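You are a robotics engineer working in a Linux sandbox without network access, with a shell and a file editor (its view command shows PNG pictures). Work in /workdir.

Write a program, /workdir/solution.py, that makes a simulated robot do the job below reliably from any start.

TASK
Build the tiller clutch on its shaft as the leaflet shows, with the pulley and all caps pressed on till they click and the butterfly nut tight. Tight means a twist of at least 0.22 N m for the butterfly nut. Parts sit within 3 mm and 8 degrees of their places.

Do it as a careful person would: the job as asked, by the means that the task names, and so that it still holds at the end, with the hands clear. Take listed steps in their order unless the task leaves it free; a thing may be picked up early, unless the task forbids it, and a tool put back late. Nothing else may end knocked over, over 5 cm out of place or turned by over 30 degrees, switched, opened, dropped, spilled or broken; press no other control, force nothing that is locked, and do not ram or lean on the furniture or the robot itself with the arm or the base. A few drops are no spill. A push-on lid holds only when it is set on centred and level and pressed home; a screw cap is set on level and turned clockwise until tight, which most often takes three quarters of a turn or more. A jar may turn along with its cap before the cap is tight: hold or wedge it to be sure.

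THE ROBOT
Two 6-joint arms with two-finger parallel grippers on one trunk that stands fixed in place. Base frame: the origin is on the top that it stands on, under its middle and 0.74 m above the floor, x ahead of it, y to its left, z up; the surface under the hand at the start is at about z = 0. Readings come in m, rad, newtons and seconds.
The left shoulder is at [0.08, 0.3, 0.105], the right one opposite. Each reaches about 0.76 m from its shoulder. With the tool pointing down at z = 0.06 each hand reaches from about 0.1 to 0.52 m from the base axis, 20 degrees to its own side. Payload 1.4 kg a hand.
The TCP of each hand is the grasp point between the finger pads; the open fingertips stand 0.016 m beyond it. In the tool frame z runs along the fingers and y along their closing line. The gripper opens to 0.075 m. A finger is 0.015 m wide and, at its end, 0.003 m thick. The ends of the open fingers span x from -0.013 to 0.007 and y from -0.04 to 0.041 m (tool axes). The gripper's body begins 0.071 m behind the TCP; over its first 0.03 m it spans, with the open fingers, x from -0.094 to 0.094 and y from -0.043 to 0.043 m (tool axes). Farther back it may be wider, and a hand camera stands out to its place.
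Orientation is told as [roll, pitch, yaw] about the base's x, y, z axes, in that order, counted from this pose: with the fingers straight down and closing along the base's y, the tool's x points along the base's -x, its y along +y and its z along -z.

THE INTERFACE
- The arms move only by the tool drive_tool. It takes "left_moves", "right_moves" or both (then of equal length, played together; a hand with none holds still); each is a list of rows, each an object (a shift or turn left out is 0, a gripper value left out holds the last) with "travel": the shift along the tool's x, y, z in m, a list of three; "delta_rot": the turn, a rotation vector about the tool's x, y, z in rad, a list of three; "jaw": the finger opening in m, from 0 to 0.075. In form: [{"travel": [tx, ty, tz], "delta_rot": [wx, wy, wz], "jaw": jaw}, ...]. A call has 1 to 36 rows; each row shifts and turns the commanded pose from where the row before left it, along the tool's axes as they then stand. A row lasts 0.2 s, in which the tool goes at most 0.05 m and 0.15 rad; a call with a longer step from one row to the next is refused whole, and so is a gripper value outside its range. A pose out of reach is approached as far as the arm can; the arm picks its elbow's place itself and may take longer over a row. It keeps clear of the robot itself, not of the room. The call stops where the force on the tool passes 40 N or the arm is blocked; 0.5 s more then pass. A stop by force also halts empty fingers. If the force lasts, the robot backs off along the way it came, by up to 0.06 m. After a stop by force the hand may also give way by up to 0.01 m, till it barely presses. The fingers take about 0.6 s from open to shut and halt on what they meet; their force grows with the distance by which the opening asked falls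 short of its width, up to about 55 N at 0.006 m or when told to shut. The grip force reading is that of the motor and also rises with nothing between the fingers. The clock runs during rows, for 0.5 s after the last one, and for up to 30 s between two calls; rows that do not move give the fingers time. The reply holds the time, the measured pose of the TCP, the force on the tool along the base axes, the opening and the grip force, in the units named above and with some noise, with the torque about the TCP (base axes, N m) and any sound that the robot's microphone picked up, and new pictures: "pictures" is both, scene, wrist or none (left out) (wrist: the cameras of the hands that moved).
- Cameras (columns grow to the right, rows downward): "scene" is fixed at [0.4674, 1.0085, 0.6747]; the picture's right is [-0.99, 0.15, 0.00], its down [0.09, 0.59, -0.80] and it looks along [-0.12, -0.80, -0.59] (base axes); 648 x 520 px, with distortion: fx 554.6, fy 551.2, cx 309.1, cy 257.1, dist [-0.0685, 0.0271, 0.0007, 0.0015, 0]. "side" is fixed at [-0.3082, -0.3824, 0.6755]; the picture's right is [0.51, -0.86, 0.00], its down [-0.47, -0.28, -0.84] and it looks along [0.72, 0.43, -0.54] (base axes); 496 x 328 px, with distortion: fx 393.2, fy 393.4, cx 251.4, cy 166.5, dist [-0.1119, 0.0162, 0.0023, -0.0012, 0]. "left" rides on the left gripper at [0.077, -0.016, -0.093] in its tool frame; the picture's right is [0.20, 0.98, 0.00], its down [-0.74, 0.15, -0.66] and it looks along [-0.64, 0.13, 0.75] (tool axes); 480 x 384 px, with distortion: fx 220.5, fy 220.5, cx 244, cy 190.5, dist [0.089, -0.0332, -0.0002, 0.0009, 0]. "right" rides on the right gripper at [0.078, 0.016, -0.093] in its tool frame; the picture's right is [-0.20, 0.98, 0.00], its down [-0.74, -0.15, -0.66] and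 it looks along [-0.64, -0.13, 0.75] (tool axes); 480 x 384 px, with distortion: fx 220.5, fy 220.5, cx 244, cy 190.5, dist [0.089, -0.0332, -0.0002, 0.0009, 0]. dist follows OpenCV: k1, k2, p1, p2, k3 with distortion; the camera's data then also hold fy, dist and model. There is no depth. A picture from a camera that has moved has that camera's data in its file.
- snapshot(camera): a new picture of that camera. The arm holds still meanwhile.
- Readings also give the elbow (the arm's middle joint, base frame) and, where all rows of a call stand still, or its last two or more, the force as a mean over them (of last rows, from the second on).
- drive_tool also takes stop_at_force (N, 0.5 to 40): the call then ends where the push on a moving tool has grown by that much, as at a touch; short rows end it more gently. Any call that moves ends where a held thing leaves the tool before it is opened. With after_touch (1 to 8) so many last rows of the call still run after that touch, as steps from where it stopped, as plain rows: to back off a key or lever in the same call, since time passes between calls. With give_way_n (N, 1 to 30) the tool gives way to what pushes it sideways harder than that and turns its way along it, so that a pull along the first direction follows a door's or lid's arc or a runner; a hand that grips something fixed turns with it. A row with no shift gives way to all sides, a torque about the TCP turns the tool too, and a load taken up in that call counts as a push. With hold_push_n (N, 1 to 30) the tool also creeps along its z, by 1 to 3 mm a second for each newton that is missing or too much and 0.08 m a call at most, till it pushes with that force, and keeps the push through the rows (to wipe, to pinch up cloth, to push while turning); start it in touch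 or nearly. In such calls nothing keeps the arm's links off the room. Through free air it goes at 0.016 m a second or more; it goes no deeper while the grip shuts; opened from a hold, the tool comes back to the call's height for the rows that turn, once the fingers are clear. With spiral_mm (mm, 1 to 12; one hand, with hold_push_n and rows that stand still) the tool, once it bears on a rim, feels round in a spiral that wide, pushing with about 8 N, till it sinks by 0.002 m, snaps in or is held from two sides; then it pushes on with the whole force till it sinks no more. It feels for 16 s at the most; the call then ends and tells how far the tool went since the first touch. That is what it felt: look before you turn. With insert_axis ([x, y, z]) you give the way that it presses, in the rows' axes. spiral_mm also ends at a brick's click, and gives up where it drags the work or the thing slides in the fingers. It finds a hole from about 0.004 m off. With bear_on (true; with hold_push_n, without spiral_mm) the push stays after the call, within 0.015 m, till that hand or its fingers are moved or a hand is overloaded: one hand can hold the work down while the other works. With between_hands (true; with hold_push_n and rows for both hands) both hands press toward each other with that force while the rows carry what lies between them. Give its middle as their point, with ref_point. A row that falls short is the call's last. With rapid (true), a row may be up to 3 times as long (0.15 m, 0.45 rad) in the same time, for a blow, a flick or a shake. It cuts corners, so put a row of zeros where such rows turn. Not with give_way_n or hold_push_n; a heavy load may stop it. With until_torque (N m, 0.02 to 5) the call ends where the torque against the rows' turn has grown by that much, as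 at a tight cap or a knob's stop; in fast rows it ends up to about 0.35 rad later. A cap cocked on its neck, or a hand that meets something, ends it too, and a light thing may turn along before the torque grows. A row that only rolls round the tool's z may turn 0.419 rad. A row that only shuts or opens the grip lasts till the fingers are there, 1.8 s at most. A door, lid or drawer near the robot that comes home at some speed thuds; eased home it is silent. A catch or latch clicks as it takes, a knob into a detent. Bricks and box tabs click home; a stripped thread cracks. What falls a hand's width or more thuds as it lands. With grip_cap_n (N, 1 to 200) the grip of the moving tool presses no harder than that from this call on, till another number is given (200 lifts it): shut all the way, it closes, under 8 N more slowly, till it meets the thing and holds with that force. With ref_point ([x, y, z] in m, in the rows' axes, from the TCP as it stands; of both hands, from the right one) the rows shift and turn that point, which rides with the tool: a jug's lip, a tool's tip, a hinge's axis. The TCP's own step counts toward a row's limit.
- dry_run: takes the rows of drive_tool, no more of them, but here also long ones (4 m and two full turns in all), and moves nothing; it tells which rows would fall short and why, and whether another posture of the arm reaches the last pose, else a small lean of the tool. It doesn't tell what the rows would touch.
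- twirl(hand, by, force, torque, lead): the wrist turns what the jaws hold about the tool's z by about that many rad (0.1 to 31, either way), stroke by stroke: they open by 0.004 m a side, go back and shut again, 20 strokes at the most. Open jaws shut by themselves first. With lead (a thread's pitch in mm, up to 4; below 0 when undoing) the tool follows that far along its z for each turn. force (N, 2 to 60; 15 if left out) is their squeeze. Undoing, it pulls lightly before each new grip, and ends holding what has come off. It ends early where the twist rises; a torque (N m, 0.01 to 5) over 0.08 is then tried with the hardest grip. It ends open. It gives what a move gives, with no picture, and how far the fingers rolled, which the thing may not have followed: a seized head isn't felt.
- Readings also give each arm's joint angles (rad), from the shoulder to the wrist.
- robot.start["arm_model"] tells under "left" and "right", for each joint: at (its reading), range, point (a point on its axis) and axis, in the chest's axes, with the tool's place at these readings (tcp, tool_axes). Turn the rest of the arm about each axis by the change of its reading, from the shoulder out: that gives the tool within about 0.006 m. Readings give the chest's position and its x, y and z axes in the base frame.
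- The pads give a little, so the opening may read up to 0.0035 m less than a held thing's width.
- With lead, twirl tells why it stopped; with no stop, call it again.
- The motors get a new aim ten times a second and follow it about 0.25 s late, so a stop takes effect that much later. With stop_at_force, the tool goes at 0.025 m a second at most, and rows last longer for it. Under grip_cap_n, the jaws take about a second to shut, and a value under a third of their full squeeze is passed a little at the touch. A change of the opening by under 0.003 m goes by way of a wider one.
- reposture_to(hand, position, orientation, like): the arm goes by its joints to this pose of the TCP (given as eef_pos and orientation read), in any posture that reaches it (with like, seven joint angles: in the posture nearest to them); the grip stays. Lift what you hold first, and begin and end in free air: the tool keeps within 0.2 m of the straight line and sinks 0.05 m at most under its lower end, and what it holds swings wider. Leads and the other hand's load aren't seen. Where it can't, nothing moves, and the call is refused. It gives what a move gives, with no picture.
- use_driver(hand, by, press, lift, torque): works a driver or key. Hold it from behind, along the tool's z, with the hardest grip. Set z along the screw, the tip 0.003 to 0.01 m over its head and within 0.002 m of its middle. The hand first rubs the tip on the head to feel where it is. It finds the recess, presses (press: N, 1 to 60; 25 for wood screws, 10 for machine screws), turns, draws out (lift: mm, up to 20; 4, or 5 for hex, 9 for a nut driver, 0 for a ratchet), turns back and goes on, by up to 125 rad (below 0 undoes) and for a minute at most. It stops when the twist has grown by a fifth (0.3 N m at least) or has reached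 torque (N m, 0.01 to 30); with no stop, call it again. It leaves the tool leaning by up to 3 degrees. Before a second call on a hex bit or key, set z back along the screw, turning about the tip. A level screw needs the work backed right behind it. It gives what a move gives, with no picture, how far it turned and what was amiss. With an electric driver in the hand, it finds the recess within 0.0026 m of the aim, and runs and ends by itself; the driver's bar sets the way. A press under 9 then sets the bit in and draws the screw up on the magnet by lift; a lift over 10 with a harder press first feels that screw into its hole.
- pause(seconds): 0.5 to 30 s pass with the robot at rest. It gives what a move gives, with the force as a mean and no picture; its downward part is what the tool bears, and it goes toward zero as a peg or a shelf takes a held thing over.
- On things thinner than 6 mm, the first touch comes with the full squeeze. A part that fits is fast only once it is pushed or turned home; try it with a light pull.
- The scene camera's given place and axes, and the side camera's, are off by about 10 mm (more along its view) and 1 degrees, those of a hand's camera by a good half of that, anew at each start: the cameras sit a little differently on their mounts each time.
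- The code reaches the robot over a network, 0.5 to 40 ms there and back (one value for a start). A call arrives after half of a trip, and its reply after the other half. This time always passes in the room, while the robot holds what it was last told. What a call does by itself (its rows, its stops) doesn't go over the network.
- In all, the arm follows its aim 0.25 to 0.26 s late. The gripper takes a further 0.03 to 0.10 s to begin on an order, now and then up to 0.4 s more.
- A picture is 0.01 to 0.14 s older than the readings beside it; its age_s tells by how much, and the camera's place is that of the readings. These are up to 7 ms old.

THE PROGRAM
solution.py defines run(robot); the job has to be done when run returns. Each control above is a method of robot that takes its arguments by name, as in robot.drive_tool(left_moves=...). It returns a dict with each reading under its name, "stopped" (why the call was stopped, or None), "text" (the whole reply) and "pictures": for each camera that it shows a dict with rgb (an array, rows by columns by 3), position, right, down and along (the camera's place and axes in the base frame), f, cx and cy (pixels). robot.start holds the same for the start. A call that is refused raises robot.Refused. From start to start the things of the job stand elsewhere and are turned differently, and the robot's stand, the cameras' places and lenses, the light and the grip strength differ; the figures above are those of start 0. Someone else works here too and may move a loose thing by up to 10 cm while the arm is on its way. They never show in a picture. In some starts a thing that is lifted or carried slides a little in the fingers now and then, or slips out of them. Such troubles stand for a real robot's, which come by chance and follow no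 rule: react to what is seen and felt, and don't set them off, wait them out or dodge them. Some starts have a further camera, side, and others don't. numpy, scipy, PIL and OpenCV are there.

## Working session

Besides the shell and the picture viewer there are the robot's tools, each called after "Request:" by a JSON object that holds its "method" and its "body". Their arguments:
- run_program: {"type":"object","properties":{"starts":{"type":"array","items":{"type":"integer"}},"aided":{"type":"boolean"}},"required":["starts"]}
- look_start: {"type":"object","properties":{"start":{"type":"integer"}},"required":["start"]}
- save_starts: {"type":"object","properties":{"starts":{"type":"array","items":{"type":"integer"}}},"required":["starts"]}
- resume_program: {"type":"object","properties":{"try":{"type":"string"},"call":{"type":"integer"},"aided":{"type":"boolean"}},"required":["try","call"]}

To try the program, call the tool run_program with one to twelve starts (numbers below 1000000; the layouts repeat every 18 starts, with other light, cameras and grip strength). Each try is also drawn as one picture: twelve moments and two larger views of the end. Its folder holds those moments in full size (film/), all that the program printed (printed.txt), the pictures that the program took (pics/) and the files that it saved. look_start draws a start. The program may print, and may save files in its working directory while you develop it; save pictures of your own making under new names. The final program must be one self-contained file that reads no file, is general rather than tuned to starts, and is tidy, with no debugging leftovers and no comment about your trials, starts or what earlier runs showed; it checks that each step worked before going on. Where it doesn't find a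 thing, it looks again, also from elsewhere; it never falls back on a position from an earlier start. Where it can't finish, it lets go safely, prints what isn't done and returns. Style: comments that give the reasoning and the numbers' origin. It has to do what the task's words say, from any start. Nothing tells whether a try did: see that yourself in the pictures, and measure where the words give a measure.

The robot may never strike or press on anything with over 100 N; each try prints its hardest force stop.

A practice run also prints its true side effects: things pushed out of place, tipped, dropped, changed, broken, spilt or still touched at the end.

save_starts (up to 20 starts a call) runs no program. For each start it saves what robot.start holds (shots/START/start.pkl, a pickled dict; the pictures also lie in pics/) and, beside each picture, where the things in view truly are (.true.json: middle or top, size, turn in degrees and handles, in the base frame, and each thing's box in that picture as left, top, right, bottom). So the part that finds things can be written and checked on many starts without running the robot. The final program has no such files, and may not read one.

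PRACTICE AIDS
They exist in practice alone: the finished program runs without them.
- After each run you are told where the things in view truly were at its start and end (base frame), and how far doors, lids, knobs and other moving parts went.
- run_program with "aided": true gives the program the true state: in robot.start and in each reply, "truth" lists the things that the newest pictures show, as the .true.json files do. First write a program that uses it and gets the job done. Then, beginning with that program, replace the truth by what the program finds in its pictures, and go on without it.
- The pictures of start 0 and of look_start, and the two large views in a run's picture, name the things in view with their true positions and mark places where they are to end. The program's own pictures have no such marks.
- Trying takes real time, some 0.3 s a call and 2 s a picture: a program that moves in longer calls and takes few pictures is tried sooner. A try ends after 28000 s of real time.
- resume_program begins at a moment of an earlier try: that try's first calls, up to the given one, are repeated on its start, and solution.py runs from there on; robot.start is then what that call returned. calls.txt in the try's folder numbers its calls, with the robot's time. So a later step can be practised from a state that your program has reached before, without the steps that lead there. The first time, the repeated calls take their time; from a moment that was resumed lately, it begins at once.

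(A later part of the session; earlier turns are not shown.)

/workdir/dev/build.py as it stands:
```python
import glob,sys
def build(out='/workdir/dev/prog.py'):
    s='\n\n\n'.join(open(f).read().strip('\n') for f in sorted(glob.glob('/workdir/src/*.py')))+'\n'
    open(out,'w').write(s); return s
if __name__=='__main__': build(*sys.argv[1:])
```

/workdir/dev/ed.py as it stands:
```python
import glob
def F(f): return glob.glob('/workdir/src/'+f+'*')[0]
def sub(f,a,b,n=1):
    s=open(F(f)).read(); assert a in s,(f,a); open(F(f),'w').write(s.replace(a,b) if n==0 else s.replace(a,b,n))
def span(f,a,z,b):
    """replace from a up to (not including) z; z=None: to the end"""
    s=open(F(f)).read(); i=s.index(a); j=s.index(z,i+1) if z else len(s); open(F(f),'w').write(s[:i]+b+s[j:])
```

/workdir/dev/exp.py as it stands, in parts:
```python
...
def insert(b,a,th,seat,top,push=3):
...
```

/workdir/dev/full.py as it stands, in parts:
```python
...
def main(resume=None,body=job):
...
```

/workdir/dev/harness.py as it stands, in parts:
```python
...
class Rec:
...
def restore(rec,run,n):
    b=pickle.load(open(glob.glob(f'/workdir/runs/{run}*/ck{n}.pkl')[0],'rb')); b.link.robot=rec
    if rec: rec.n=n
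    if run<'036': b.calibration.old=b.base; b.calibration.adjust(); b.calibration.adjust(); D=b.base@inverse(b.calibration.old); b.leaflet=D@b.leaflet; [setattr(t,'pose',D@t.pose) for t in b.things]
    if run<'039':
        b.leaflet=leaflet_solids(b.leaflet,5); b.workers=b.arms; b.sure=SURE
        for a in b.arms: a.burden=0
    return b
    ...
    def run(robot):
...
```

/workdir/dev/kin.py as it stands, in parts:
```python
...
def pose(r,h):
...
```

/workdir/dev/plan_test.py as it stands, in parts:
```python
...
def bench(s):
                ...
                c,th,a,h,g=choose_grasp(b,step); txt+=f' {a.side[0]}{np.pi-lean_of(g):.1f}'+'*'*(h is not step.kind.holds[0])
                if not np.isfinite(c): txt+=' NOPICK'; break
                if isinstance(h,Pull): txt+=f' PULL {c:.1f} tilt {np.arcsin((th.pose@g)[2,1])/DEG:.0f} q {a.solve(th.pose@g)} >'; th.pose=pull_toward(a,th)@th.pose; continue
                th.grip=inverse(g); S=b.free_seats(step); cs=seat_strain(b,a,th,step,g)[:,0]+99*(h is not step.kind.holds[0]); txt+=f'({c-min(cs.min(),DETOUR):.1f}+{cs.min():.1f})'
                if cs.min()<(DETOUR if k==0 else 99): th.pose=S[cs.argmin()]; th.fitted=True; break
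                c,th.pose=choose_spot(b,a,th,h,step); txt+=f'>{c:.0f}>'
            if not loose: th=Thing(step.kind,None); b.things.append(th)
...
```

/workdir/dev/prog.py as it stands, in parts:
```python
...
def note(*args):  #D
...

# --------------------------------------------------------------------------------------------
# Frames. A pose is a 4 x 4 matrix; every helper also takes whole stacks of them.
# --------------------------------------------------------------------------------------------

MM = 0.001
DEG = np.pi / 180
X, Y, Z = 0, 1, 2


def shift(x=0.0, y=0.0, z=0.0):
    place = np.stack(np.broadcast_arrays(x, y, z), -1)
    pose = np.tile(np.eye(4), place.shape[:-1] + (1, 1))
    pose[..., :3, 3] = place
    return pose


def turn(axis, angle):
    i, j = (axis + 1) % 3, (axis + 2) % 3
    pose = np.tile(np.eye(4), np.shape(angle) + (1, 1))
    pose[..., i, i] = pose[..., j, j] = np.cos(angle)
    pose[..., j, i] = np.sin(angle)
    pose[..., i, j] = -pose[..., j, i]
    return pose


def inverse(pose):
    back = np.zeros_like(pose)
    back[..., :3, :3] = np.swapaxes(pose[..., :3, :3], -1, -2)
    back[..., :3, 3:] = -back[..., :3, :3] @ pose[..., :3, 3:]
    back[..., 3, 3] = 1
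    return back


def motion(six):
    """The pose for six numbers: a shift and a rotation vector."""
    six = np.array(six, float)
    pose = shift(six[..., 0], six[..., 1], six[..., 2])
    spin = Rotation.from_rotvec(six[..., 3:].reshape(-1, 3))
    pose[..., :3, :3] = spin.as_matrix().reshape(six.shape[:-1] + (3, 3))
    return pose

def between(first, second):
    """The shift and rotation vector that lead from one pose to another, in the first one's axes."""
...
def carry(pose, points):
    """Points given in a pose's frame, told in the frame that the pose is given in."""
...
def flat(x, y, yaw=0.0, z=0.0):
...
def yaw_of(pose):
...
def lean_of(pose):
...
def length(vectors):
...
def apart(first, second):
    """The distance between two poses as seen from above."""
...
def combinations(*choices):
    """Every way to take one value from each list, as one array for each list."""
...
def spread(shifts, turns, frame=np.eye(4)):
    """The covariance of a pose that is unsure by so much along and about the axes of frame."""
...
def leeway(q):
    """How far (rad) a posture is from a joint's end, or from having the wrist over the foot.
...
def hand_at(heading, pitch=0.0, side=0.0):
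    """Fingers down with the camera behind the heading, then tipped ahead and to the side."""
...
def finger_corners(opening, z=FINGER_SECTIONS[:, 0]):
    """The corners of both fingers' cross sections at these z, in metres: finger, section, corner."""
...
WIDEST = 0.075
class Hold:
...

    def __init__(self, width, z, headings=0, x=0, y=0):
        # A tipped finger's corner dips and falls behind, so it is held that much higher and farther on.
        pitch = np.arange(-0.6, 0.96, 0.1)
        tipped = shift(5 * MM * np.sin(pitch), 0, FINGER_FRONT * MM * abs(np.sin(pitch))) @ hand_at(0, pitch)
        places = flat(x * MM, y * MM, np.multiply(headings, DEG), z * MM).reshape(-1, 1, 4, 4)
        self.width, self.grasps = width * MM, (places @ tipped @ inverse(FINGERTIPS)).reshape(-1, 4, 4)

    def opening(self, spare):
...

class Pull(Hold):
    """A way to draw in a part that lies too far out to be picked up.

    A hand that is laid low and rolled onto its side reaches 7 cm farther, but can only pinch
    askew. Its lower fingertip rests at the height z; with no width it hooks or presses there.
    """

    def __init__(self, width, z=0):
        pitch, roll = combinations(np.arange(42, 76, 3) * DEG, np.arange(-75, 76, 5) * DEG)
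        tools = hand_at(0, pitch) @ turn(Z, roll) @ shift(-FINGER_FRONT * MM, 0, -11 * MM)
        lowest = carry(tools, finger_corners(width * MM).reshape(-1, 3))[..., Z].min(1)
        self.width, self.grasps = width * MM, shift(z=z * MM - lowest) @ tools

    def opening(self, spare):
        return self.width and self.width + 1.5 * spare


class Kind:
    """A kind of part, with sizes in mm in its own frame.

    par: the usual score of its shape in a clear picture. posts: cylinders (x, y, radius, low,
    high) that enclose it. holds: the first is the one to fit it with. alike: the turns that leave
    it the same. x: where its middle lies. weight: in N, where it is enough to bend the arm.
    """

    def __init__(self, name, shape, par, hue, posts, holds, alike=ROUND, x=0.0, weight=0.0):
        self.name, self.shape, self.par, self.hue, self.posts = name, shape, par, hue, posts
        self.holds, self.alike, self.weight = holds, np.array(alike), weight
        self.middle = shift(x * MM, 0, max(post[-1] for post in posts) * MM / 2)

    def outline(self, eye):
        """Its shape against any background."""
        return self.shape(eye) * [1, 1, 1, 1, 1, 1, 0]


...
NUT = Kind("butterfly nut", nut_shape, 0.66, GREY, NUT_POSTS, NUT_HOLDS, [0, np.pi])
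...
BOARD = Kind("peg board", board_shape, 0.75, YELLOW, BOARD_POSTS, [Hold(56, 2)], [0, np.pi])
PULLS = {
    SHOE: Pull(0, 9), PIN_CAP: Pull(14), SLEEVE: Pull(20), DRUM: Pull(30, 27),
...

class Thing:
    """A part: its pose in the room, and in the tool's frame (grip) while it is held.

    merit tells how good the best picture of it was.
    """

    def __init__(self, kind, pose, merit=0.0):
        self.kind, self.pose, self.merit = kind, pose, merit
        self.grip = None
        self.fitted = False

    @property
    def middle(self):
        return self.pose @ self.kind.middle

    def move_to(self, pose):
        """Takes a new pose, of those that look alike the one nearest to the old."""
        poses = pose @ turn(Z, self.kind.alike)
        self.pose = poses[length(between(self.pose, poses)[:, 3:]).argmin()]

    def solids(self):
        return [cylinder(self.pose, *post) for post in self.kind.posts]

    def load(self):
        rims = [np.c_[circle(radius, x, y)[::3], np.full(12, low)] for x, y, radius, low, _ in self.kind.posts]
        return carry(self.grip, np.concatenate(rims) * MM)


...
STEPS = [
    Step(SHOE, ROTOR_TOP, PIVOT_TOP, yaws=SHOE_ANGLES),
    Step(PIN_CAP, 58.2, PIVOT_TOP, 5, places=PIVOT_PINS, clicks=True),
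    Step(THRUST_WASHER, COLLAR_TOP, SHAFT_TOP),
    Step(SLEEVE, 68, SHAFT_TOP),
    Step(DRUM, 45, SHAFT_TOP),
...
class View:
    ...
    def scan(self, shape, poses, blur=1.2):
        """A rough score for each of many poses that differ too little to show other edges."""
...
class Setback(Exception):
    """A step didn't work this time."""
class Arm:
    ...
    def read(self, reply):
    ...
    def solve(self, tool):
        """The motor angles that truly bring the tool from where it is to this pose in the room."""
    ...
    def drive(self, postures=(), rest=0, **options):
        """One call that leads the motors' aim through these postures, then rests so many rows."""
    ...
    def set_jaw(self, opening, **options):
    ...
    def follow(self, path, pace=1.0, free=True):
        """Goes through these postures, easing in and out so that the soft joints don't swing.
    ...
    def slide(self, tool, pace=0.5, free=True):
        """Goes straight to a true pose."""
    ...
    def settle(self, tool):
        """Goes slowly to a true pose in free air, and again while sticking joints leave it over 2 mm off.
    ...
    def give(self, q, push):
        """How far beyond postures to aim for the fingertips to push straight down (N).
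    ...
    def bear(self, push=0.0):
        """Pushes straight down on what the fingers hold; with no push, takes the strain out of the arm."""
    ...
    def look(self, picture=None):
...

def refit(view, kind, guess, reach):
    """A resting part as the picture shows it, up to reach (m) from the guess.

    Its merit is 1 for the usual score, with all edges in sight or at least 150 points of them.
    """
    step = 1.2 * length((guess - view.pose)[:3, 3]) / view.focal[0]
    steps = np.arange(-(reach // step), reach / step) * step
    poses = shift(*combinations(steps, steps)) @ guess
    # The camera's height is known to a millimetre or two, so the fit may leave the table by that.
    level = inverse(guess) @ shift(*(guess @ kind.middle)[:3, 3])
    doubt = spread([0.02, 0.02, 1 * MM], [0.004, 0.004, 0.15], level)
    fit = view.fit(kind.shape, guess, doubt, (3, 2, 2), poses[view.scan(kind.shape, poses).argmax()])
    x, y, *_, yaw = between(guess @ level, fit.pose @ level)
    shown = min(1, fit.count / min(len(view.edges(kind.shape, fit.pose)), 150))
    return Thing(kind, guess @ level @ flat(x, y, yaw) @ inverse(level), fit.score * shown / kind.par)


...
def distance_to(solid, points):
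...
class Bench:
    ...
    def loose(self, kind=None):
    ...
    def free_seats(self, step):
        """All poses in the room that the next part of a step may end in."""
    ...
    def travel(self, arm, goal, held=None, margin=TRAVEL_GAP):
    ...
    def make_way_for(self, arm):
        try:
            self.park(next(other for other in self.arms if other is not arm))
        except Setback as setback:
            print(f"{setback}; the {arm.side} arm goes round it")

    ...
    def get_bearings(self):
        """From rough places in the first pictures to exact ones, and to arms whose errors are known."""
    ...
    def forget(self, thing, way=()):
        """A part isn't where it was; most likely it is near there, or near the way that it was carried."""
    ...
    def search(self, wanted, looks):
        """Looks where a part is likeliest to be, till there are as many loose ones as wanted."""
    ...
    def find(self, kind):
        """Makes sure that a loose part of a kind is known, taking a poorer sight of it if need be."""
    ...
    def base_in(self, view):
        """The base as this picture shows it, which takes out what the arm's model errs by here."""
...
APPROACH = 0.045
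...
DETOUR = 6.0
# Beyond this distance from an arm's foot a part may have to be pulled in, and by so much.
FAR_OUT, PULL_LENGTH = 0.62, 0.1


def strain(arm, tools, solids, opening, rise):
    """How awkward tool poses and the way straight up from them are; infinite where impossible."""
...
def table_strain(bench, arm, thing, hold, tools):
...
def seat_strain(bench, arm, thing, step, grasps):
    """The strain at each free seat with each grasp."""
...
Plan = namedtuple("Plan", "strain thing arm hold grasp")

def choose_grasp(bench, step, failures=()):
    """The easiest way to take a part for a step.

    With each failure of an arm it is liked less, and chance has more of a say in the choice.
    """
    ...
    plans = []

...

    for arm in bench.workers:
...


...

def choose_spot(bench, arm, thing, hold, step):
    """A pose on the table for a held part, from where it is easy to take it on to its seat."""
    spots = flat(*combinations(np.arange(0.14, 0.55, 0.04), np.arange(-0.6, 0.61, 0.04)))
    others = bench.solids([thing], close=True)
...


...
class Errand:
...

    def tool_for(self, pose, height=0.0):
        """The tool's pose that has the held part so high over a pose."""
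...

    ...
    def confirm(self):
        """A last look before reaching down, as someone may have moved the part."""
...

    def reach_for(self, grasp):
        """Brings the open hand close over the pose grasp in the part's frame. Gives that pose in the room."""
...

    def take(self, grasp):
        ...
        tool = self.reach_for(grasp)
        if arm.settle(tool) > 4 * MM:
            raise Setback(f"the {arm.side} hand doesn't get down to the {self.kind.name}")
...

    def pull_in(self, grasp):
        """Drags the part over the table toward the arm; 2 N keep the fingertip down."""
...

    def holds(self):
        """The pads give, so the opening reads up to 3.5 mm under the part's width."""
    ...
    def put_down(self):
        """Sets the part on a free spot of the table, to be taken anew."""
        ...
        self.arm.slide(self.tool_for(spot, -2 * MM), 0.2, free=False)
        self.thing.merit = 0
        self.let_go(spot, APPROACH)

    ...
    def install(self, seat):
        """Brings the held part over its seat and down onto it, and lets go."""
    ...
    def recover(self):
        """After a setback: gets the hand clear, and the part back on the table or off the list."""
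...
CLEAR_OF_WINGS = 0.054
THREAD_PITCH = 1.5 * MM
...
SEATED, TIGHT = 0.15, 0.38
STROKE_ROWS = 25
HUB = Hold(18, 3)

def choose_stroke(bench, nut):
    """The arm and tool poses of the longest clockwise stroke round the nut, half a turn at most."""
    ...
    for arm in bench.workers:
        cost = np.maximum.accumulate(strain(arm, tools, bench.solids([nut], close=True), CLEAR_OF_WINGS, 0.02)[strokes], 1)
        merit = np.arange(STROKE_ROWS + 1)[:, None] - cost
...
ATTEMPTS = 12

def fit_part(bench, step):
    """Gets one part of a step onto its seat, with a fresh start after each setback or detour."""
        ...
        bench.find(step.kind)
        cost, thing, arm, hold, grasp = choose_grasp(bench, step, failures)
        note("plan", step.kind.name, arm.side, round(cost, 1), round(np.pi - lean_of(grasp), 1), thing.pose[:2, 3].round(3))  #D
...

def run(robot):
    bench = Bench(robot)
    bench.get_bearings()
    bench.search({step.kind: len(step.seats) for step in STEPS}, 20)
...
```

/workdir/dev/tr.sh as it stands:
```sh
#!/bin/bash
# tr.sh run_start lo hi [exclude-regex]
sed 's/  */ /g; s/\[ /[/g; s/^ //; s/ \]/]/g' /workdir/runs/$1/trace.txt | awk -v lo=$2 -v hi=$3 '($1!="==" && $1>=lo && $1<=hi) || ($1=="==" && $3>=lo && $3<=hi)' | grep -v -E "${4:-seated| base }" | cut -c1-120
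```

```bash
cd /workdir/dev && cat > e3.py <<'E'
from ed import *
span('27','class Pull(','class Kind:','')
span('27','PULLS = {','\n\nclass Thing:','')
sub('80','''# Beyond this distance from an arm's foot a part may have to be pulled in, and by so much.
FAR_OUT, PULL_LENGTH = 0.62, 0.1
''','')
span('80','def choose_grasp','\n\ndef choose_spot','''def reluctance(bench, arm, failures, shape):
    """With each failure of an arm it is liked less, and chance has more of a say in the choice."""
    return failures.count(arm) + 0.4 * len(failures) * bench.random.uniform(size=shape)


def choose_grasp(bench, step, failures=()):
    """The easiest way to take a part for a step; grasp is the tool's pose in the part's frame."""
    things, turns = bench.loose(step.kind), turn(Z, step.kind.alike)[:, None]
    plans = []
    for arm in bench.workers:
        seating = seat_strain(bench, arm, things[0], step, step.kind.holds[0].grasps).min(0)
        for hold, onward in zip(step.kind.holds, (np.minimum(seating, DETOUR), DETOUR)):
            for thing in things:
                cost = table_strain(bench, arm, thing, hold, thing.pose @ turns @ hold.grasps) + onward
                cost += reluctance(bench, arm, failures, cost.shape)
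                plans.append(Plan(cost.min(), thing, arm, hold, (turns @ hold.grasps).reshape(-1, 4, 4)[cost.argmin()]))
    return min(plans, key=lambda plan: plan.strain)
''')
sub('55','def refit(view, kind, guess, reach):','def refit(view, kind, guess, reach, sag=1 * MM):')
sub('55','''    # The camera's height is known to a millimetre or two, so the fit may leave the table by that.
''','''    # The camera's height is unsure by the arm's sag, so the fit may leave the table by that.
''')
sub('55','spread([0.02, 0.02, 1 * MM]','spread([0.02, 0.02, sag]')
span('85','    def __init__(','    def tool_for','''    def __init__(self, bench, step, plan):
        self.bench, self.step, self.kind = bench, step, step.kind
        _, self.thing, self.arm, self.hold, self.grasp = plan

    def carry_out(self, bearable):
        """Takes the part and fits it, unless its grip means more strain at the seat than is bearable."""
        self.take()
        costs = seat_strain(self.bench, self.arm, self.thing, self.step, inverse(self.thing.grip))
        if self.hold is self.kind.holds[0] and costs.min() < bearable:
            self.install(self.bench.free_seats(self.step)[costs.argmin()])
        else:
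            self.put_down()

''')
span('85','    def reach_for(','        if arm.settle(tool) > 4','''    def hover_over(self, tool, opening):
        """Goes over a pose; the second, short move lets the arm stop swinging before a picture."""
        over = shift(z=APPROACH) @ tool
        self.bench.make_way_for(self.arm)
        self.arm.set_jaw(opening)
        self.bench.travel(self.arm, self.arm.solve(over))
        self.arm.slide(over, 0.2)

    def take(self):
        arm, thing = self.arm, self.thing
        self.hover_over(thing.pose @ self.grasp, self.hold.opening(SPARE))
        self.confirm()
        tool = thing.pose @ self.grasp
        if not np.isfinite(table_strain(self.bench, arm, thing, self.hold, tool)):
            raise Setback(f"the {self.kind.name} needs another grip than it seemed")
        arm.settle(shift(z=0.02) @ tool)
''')
span('85','    def pull_in(','    def holds(','')
open('/workdir/src/86_far.py','w').write('''# --------------------------------------------------------------------------------------------
# Parts that lie too far out to be gripped. Laid low on its side, the hand reaches 8 cm farther,
# and the straight front edge of its lower finger sweeps such a part along an arc: inward if
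# there is reach to spare for that, else over toward the other arm.
# --------------------------------------------------------------------------------------------

# Up to this far from an arm's foot any part can be gripped.
EASY_REACH = 0.6
# How far along its arc the finger is; it comes down a little short of the part.
SWEEP = np.linspace(-0.012, 0.14, 10)
# With this opening the upper finger passes over the part and the gripper's body clears the table.
SWEEP_OPENING = 0.04


def choose_sweep(bench, thing, failures):
    """The best sweep, as a plan with the tool's poses along it in the frame of the part where it lies."""
    radius = max(np.hypot(x - thing.kind.middle[X, 3] / MM, y) + size for x, y, size, _, _ in thing.kind.posts) * MM
    side, inward, pitch, overlap, arc_radius = combinations(
        (-1, 1), np.array([-5, 0, 5, 12, 20, 30, 45]) * DEG, np.array([66, 71, 75]) * DEG, (8 * MM, 14 * MM), (0.75, 0.25)
    )
    # The tool in a frame that lies on the table under the part, with x along the hand.
    tools = hand_at(0, pitch) @ turn(Z, side * np.pi / 2)
    corners = carry(tools[:, None, None], finger_corners(SWEEP_OPENING))
    tip, lowest = corners[:, :, 0].min((1, 2)), corners[..., Z].min((1, 2, 3))
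    tools = shift(overlap - tip[:, X], -side * (radius + FINGER_FRONT * MM), -lowest) @ tools
    # Pushed near the fingertip, a part may slip off it; pushed high up, it may topple.
    risk = 0.03 / overlap + 3 * (tip[:, Z] - lowest + overlap * np.cos(pitch)) / radius
    solids, plans = bench.solids([thing], close=True), []
    for arm in bench.workers:
        out = (thing.middle - FEET[arm.side])[:, 3]
        centre = flat(*thing.middle[:2, 3], np.arctan2(out[Y], out[X]) + side * inward) @ shift(-arc_radius)
        places = centre @ turn(Z, np.outer(SWEEP, side / arc_radius)) @ shift(arc_radius)
        room = np.min([distance_to(solid, places[2:, :, :3, 3].reshape(-1, 3) + [0, 0, 4 * MM]) for solid in solids], 0)
        left = np.min([apart(places[-1], FEET[worker.side]) for worker in bench.workers], 0) - EASY_REACH
        cost = strain(arm, places[::3] @ tools, solids, SWEEP_OPENING, APPROACH).max(0) + risk + 100 * np.maximum(left, 0)
        cost += reluctance(bench, arm, failures, cost.shape) + 20 * (room.reshape(-1, len(cost)) < radius).sum(0)
        plans.append(Plan(cost.min(), thing, arm, None, inverse(thing.pose) @ (places @ tools)[:, cost.argmin()]))
    return min(plans, key=lambda plan: plan.strain)


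class Sweep(Errand):
    def carry_out(self, bearable):
        arm, thing = self.arm, self.thing
        tools = thing.pose @ self.grasp
        self.hover_over(tools[0], SWEEP_OPENING)
        # At full stretch the arm's model errs by some 4 mm in height.
        view = arm.look()
        seen = refit(view, self.kind, thing.pose, 0.03, 4 * MM)
        note("confirm", view, self.kind.shape, thing.pose, Fit(seen.pose, 0, 0, seen.merit, 0))  #D
        if seen.merit < 0.55:
            self.bench.forget(thing)
            raise Setback(f"the {self.kind.name} doesn't show where it was")
        moved = (seen.middle - thing.middle)[:3, 3]
        thing.pose, thing.merit, tools = seen.pose, 0, shift(*moved) @ tools
        if length(moved) > 0.012 or leeway(arm.solve(tools)).min() < 0:
            raise Setback(f"the {self.kind.name} lies differently than it seemed")
        arm.settle(shift(z=0.022) @ tools[0])
        # The finger rests lightly on the table all the way, which keeps it at the right height.
        arm.slide(tools[0], 0.1, free=False)
        arm.bear(3)
        note("down", (between(tools[0], arm.tool)[:3] / MM).round(1), arm.force)  #D
        arm.burden = -1
        arm.follow(arm.solve(tools[1:]), 0.2, free=False)
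        note("swept", (between(tools[-1], arm.tool)[:3] / MM).round(1), arm.force)  #D
        arm.burden = 0
        arm.bear()
        moved = arm.tool @ inverse(tools[1]) @ thing.pose
        thing.pose = shift(*(moved - thing.pose)[:2, 3]) @ thing.pose
        arm.slide(shift(z=APPROACH) @ tools[-3], 0.3)
''')
span('90','        cost, thing, arm, hold, grasp = choose_grasp','\n\ndef run(','''        work, plan = Errand, choose_grasp(bench, step, failures)
        if not np.isfinite(plan.strain):
            work, plan = Sweep, choose_sweep(bench, plan.thing, failures)
        note("plan", step.kind.name, plan.arm.side, round(plan.strain, 1), np.round(np.pi - lean_of(plan.grasp), 1).max(), plan.thing.pose[:2, 3].round(3))  #D
        if not np.isfinite(plan.strain):
            raise Setback(f"the {step.kind.name} lies where no hand gets at it")
        errand = work(bench, step, plan)
        try:
            errand.carry_out(DETOUR + 2 * attempt)
        except Setback as setback:
            print(setback)
            failures.append(plan.arm)
            errand.recover()
        if plan.thing.fitted:
            return plan.thing
    raise Setback(f"the {step.kind.name} didn't go on in {ATTEMPTS} attempts")
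''')
E
python3 e3.py; python3 - <<'E'
s=open('/workdir/dev/plan_test.py').read()
i=s.index("                if isinstance(h,Pull)"); j=s.index("                th.grip=inverse(g)")
s=s[:i]+s[j:]
s=s.replace("                if not np.isfinite(c): txt+=' NOPICK'; break\n","""                if not np.isfinite(c):
                    c,th,a,h,g=choose_sweep(b,th,[])
                    if not np.isfinite(c): txt+=' NOPICK'; break
                    T=th.pose@g; txt+=f' SWEEP {a.side} {c:.1f} lean {180-lean_of(T[0])/DEG:.0f} in tool {(inverse(g[0])[:3,3]*1000).round()} q {a.solve(T[0])} {a.solve(T[-1])}'; th.pose=T[-1]@inverse(T[1])@th.pose; txt+=f' to {th.pose[:2,3]} >'; continue
""")
open('/workdir/dev/plan_test.py','w').write(s)
E
python3 plan_test.py 1 4 8 > o1.txt & sleep 2; python3 plan_test.py 12 15 > o2.txt; wait; cat o1.txt o2.txt
```

```text
1 4 bearing sleeve l0.6 SWEEP right 12.9 lean 71 in tool [ 28. -26.   8.] q [ 0.32  1.38  0.56 -0.08 -0.1   1.54] [ 0.53  1.38  0.56 -0.08 -0.1   1.54] to [0.67 0.14] > l0.8(2.4+2.6)
4 7 shoe l0.4*(2.9+inf)>4> r0.2(1.2+1.8)
8 6 shoe r0.0(0.9+inf)>6> r0.7(2.1+2.9) | pulley l0.6 SWEEP left 6.7 lean 66 in tool [46. 29.  3.] q [-0.23  1.1   1.06 -0.2   0.19 -1.49] [-0.37  1.18  0.87  0.    0.61 -1.25] to [ 0.6  -0.07] > r0.7(2.0+2.6) | butterfly nut l0.3*(1.4+inf)>4> l0.5(1.4+2.0)
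12 7 shoe l0.1*(1.0+inf)>5> l0.3(1.1+2.5) | thread cap l0.6 SWEEP right 12.8 lean 71 in tool [ 25. -28.   3.] q [ 0.31  1.36  0.6  -0.1  -0.09  1.54] [ 0.51  1.36  0.6  -0.1  -0.09  1.54] to [0.68 0.12] > l0.8(2.6+2.9)
15 5 thread cap l0.6 SWEEP right 22.5 lean 75 in tool [ 25. -30.   9.] q [ 0.23  1.46  0.44 -0.11 -0.09  1.55] [ 0.43  1.46  0.44 -0.11 -0.1   1.55] to [0.72 0.08] > l0.6 SWEEP left 12.1 lean 66 in tool [25. 29.  3.] q [-0.19  1.12  1.01 -0.18  0.16 -1.5 ] [-0.32  1.16  0.91 -0.03  0.59 -1.27] to [ 0.64 -0.03] > r0.8(2.6+2.8)
```

Request:
{"method": "resume_program", "body": {"try": "033_start66", "call": 408, "aided": true}}

```text
start 66: the program ran to its end; ended at 848 s after 38 calls; force stops 0; side effects: none; picture: runs/041_start66/film.png
truly, at the start (base frame, m): clutch shoe middle [0.428, -0.103, 0.007], turned 24.0 degrees; clutch shoe middle [0.274, -0.03, 0.007], turned -119.0 degrees; clutch shoe middle [0.078, 0.09, 0.007], turned 76.0 degrees; thrust washer middle [0.234, 0.184, 0.023], turned 12.0 degrees; bearing sleeve middle [0.475, 0.139, 0.014], turned -176.0 degrees; clutch drum middle [0.567, 0.158, 0.025], turned 107.0 degrees; top washer middle [0.289, 0.196, 0.023], turned 12.0 degrees; pin cap middle [0.462, 0.198, 0.005], turned -16.0 degrees; pin cap middle [0.341, -0.057, 0.005], turned 52.0 degrees; pin cap middle [0.016, -0.078, 0.005], turned -130.0 degrees; belt pulley middle [0.683, 0.231, 0.009], turned -111.0 degrees; butterfly nut middle [0.497, -0.067, 0.011], turned 121.0 degrees; thread cap middle [0.741, 0.003, 0.007], turned -30.0 degrees; clutch leaflet middle [0.378, 0.375, 0.133], turned -2.0 degrees; washer peg board middle [0.262, 0.19, 0.014], turned 12.0 degrees
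truly, at the end (base frame, m): clutch drum middle [0.4, 0.055, 0.071], turned 87.0 degrees; top washer middle [0.4, 0.055, 0.098], turned 7.0 degrees; belt pulley middle [0.4, 0.055, 0.081], turned -143.0 degrees; butterfly nut middle [0.4, 0.055, 0.11], turned 42.0 degrees; thread cap middle [0.4, 0.055, 0.122], turned -30.0 degrees; clutch leaflet middle [0.378, 0.375, 0.133], turned -2.0 degrees; washer peg board middle [0.261, 0.19, 0.014], turned 12.0 degrees
DONE clicks 5
```

```bash
cd /workdir/dev && R=$(ls ../runs | tail -1); bash tr.sh $R 400 540 | cut -c1-100 
```

```text
== ck 408 thread cap 781
408 plan thread cap left 9.9 1.2 [0.73 -0.] 
412 confirm [6.5 5.4 0. -0. 0. -0.2] 1.12 T[741 3 7] y-30 t0
416 down [0.6 2.3 0.9] [0.69 0.54 3.15] T[741 3 7] y-30 t0
417 swept [-2.2 0.3 0.2] [5.6 -1.2 0.7] T[642 -95 7] y-46 t0
419 plan thread cap right 4.6 0.7 [0.65 -0.09] 
424 confirm [0.1 -0. 0. 0. 0. 1.] 1.07 T[642 -95 7] y-45 t0
432 closed [-0. -0.7 0.5] 0.014 T[642 -97 7] y-45 t0
434 grip [-2.9 -1.2 1.3 0. -0.1 -0.] 0.88 T[642 -97 50] y-45 t0
434 wide [-1.1 -0.6 1. 1.4 -3.9 -0.] 0.94 T[642 -97 50] y-45 t0
437 grip [0.6 0.1 -0.4 0. 0. 0.] 0.89 T[396 53 148] y-27 t0
437 wide [2.6 0.8 -0.8 0.6 -1.7 0.1] 0.93 T[396 53 148] y-27 t0
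440 fed [1.3 2.1 0.9] [0.4 0.8 0.6] T[400 54 124] y-28 t2
== ck 445 done 844
```

```bash
cd /workdir/dev && cat ../runs/033_*/trace.txt | awk '/tighten/{on=1} /thread cap/{on=0} on&&/verify/{printf "%s | ", $0} on&&/stroke/{n++} /ck.*thread cap/{print n; n=0}' | sed 's/  */ /g; s/T\[[^|]*//g' ; cat > e4.py <<'E'
from ed import *
span('87','def choose_stroke',None,'''def choose_stroke(bench, nut, failures):
    """The longest clockwise stroke round the nut, half a turn at most, as a plan with its tool poses."""
    headings = -np.arange(2 * STROKE_ROWS) * np.pi / STROKE_ROWS
    grasps = turn(Z, headings)[:, None] @ HUB.grasps
    strokes = (np.arange(len(headings))[:, None] + np.arange(STROKE_ROWS + 1)) % len(headings)
    plans = []
    for arm in bench.workers:
        cost = strain(arm, nut.pose @ grasps, bench.solids([nut], close=True), CLEAR_OF_WINGS, 0.02)
        cost = np.maximum.accumulate(cost[strokes], 1) - np.arange(STROKE_ROWS + 1)[:, None]
        cost += 3 * reluctance(bench, arm, failures, cost.shape)
        first, rows, grasp = np.unravel_index(cost.argmin(), cost.shape)
        plans.append(Plan(cost.min(), nut, arm, HUB, grasps[strokes[first, : rows + 1], grasp]))
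    return min(plans, key=lambda plan: plan.strain)


class Tightening(Errand):
    def height_seen(self):
        """Looks how high over its seat the nut is, and notes how its wings stand."""
        bench, nut = self.bench, self.thing
        self.arm.set_jaw(WIDEST)
        view = self.arm.look()
        seat = bench.base_in(view) @ inverse(bench.base) @ nut.pose
        doubt = spread([0.4 * MM, 0.4 * MM, 2 * MM], [0.01, 0.01, 0.05])
        fits = []
        for yaw in np.arange(0, np.pi, 10 * DEG):
            poses = seat @ flat(0, 0, yaw, np.arange(-3, 12) * MM)
            fits.append(view.fit(NUT.outline, poses[view.scan(NUT.outline, poses).argmax()], doubt, (2, 2)))
        fit = max(fits, key=lambda fit: fit.score)
        note("verify", view, NUT.outline, seat, fit)  #D
        nut.pose = nut.pose @ turn(Z, yaw_of(inverse(seat) @ fit.pose))
        return (fit.pose - seat)[Z, 3]

    def carry_out(self):
        """Runs the nut down with a light grip; once it is seated, one stroke with a firm grip tightens it."""
        arm, stroke = self.arm, self.thing.pose @ self.grasp
        middle = len(stroke) // 2
        self.hover_over(stroke[middle], WIDEST)
        height = max(self.height_seen(), 0)
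        arm.jaw = CLEAR_OF_WINGS
        arm.slide(shift(z=height) @ stroke[middle])
        squeeze, torque = 20, SEATED
        for _ in range(40):
            path = arm.solve(shift(z=height) @ stroke)
            arm.follow(path[length(path - arm.q).argmin() :: -1])
            arm.set_jaw(0, grip_cap_n=squeeze)
            stopped = arm.drive((path + arm.bias + arm.give(path, 3))[1:], until_torque=torque)
            note("stroke", len(stroke), arm.opening, arm.force, arm.torque, stopped[:60])  #D
            self.release()
            height = max(height - THREAD_PITCH * len(stroke) / STROKE_ROWS / 2, 0)
            if "torque" in stopped:
                if torque == TIGHT:
                    break
                squeeze, torque = 200, TIGHT
        else:
            raise Setback("the butterfly nut doesn't come tight")
        at = length(path - arm.q).argmin()
        arm.follow(path[np.linspace(at, middle, abs(at - middle) + 1).astype(int)])
        arm.slide(shift(z=APPROACH) @ stroke[middle])
        if self.height_seen() > 3 * MM:
            raise Setback("the butterfly nut is tight, but seems to be short of its seat")

    def release(self):
        self.arm.bear()
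        self.arm.set_jaw(CLEAR_OF_WINGS)

    def back_off(self):
        self.release()
        super().back_off()
''')
sub('87','CLEAR_OF_WINGS, 0.02)','CLEAR_OF_WINGS, APPROACH)')
sub('85','''    def carry_out(self, bearable):
        """Takes the part and fits it, unless its grip means more strain at the seat than is bearable."""
''','''    def carry_out(self):
        """Takes the part and fits it, or puts it down for a better grip; each detour makes it less choosy."""
''')
sub('85','costs.min() < bearable:','costs.min() < DETOUR * (1 + self.thing.detours):')
sub('85','''        self.thing.merit = 0
''','''        self.thing.merit, self.thing.detours = 0, self.thing.detours + 1
''')
sub('27','''        self.fitted = False
''','''        self.fitted, self.detours = False, 0
''')
sub('86','def carry_out(self, bearable):','def carry_out(self):')
span('90','def fit_part',None,'''def attempt(errand, failures):
    """Whether an errand went through without a setback."""
    try:
        errand.carry_out()
        return True
    except Setback as setback:
        print(f"Trying again, as {setback}.")
        failures.append(errand.arm)
        errand.recover()
        return False


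def fit_part(bench, step):
    """Gets one part of a step onto its seat, with a fresh start after each setback or detour."""
    failures = []
    for _ in range(ATTEMPTS):
        bench.find(step.kind)
        work, plan = Errand, choose_grasp(bench, step, failures)
        if not np.isfinite(plan.strain):
            work, plan = Sweep, choose_sweep(bench, plan.thing, failures)
        note("plan", step.kind.name, plan.arm.side, round(plan.strain, 1), np.round(np.pi - lean_of(plan.grasp), 1).max(), plan.thing.pose[:2, 3].round(3))  #D
        if not np.isfinite(plan.strain):
            raise Setback(f"the {step.kind.name} lies where no hand gets at it")
        attempt(work(bench, step, plan), failures)
        if plan.thing.fitted:
            return plan.thing
    raise Setback(f"the {step.kind.name} didn't go on in {ATTEMPTS} attempts")


def tighten(bench, nut, step):
    failures = []
    while not attempt(Tightening(bench, step, choose_stroke(bench, nut, failures)), failures):
        if len(failures) == 4:
            raise Setback("the butterfly nut can't be got tight on its seat")


def run(robot):
    bench, undone = Bench(robot), list(STEPS)
    try:
        bench.get_bearings()
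        bench.search({step.kind: len(step.seats) for step in STEPS}, 20)
        for step in STEPS:
            parts = [fit_part(bench, step) for _ in step.seats]
            if step.kind is NUT:
                tighten(bench, parts[0], step)
            undone.remove(step)
        popped = sum(step.clicks * len(step.seats) for step in STEPS) - bench.link.clicks
        print(f"Not done: {popped} of the pressed parts popped off again." if popped > 0 else "The clutch is built.")
    except Setback as setback:
        print(f"Stopping, as {setback}. Not done: {', '.join(step.kind.name for step in undone)}.")
    for arm in bench.arms:
        bench.make_way_for(arm)
''')
sub('70','''            print(f"{setback}; the {arm.side} arm goes round it")''','''            print(f"One arm stays where it is, as {setback}.")''')
E
python3 e4.py; sed -i "s/for a in b.arms: a.burden=0/for a in b.arms: a.burden=0\n        for t in b.things: t.detours=0/" harness.py; python3 build.py; python3 -c "import prog"; cat > ../solution.py <<'E'
import sys; sys.path.insert(0,'/workdir/dev'); import full; run=full.main()
E
```

```text
 418 verify [-0. -0.7 8.5 0.1 0. -0.2] 0.66 | 497 verify [ 0.2 -0.8 -1.3 0.4 0.2 80. ] 0.54 | 15
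 308 verify [ 0.1 -0.1 9.1 0.2 -0.1 0.2] 0.64 | 377 verify [ 0.2 -0.1 -0.5 0.8 -0.3 154.8] 0.53 | 13
 393 verify [-0.2 -0.1 9.9 -0. -0.1 0.2] 0.54 | 467 verify [ -0.3 -0.2 1.2 -0.2 0.2 154.1] 0.54 | 14
 319 verify [ 0.2 -0.1 8.9 -0.2 0.4 0. ] 0.61 | 398 verify [ 0. -0. -1.1 0.2 -0.1 68. ] 0.53 | 15
 395 verify [-0.2 0. 8.7 0. 0.1 -0.6] 0.63 | 469 verify [ -0.2 0.2 -0.3 -0.1 0.1 160.4] 0.5 | 14
 336 verify [ 0.2 -0.3 9.1 -0.3 0.3 -0.2] 0.54 | 410 verify [ 0.1 -0.2 -0.7 0.2 -0.3 159.2] 0.51 | 14
 321 verify [ 0.1 0.1 8.7 -0.1 -0.5 0.9] 0.74 | 400 verify [-0. 0.1 -1.4 -0.3 -0.2 87.5] 0.53 | 15
 334 verify [-0.7 0.6 6.6 -1. -0.3 -1.6] 0.63 | 408 verify [ -0.6 0.2 -2.9 -0.8 0.4 161.1] 0.61 | 14
 789 verify [-0. 0.1 7.8 -0.3 -0.2 3.1] 0.53 | 863 verify [ -0.1 0.4 -1.9 0. 0.2 157.8] 0.48 | 14
```

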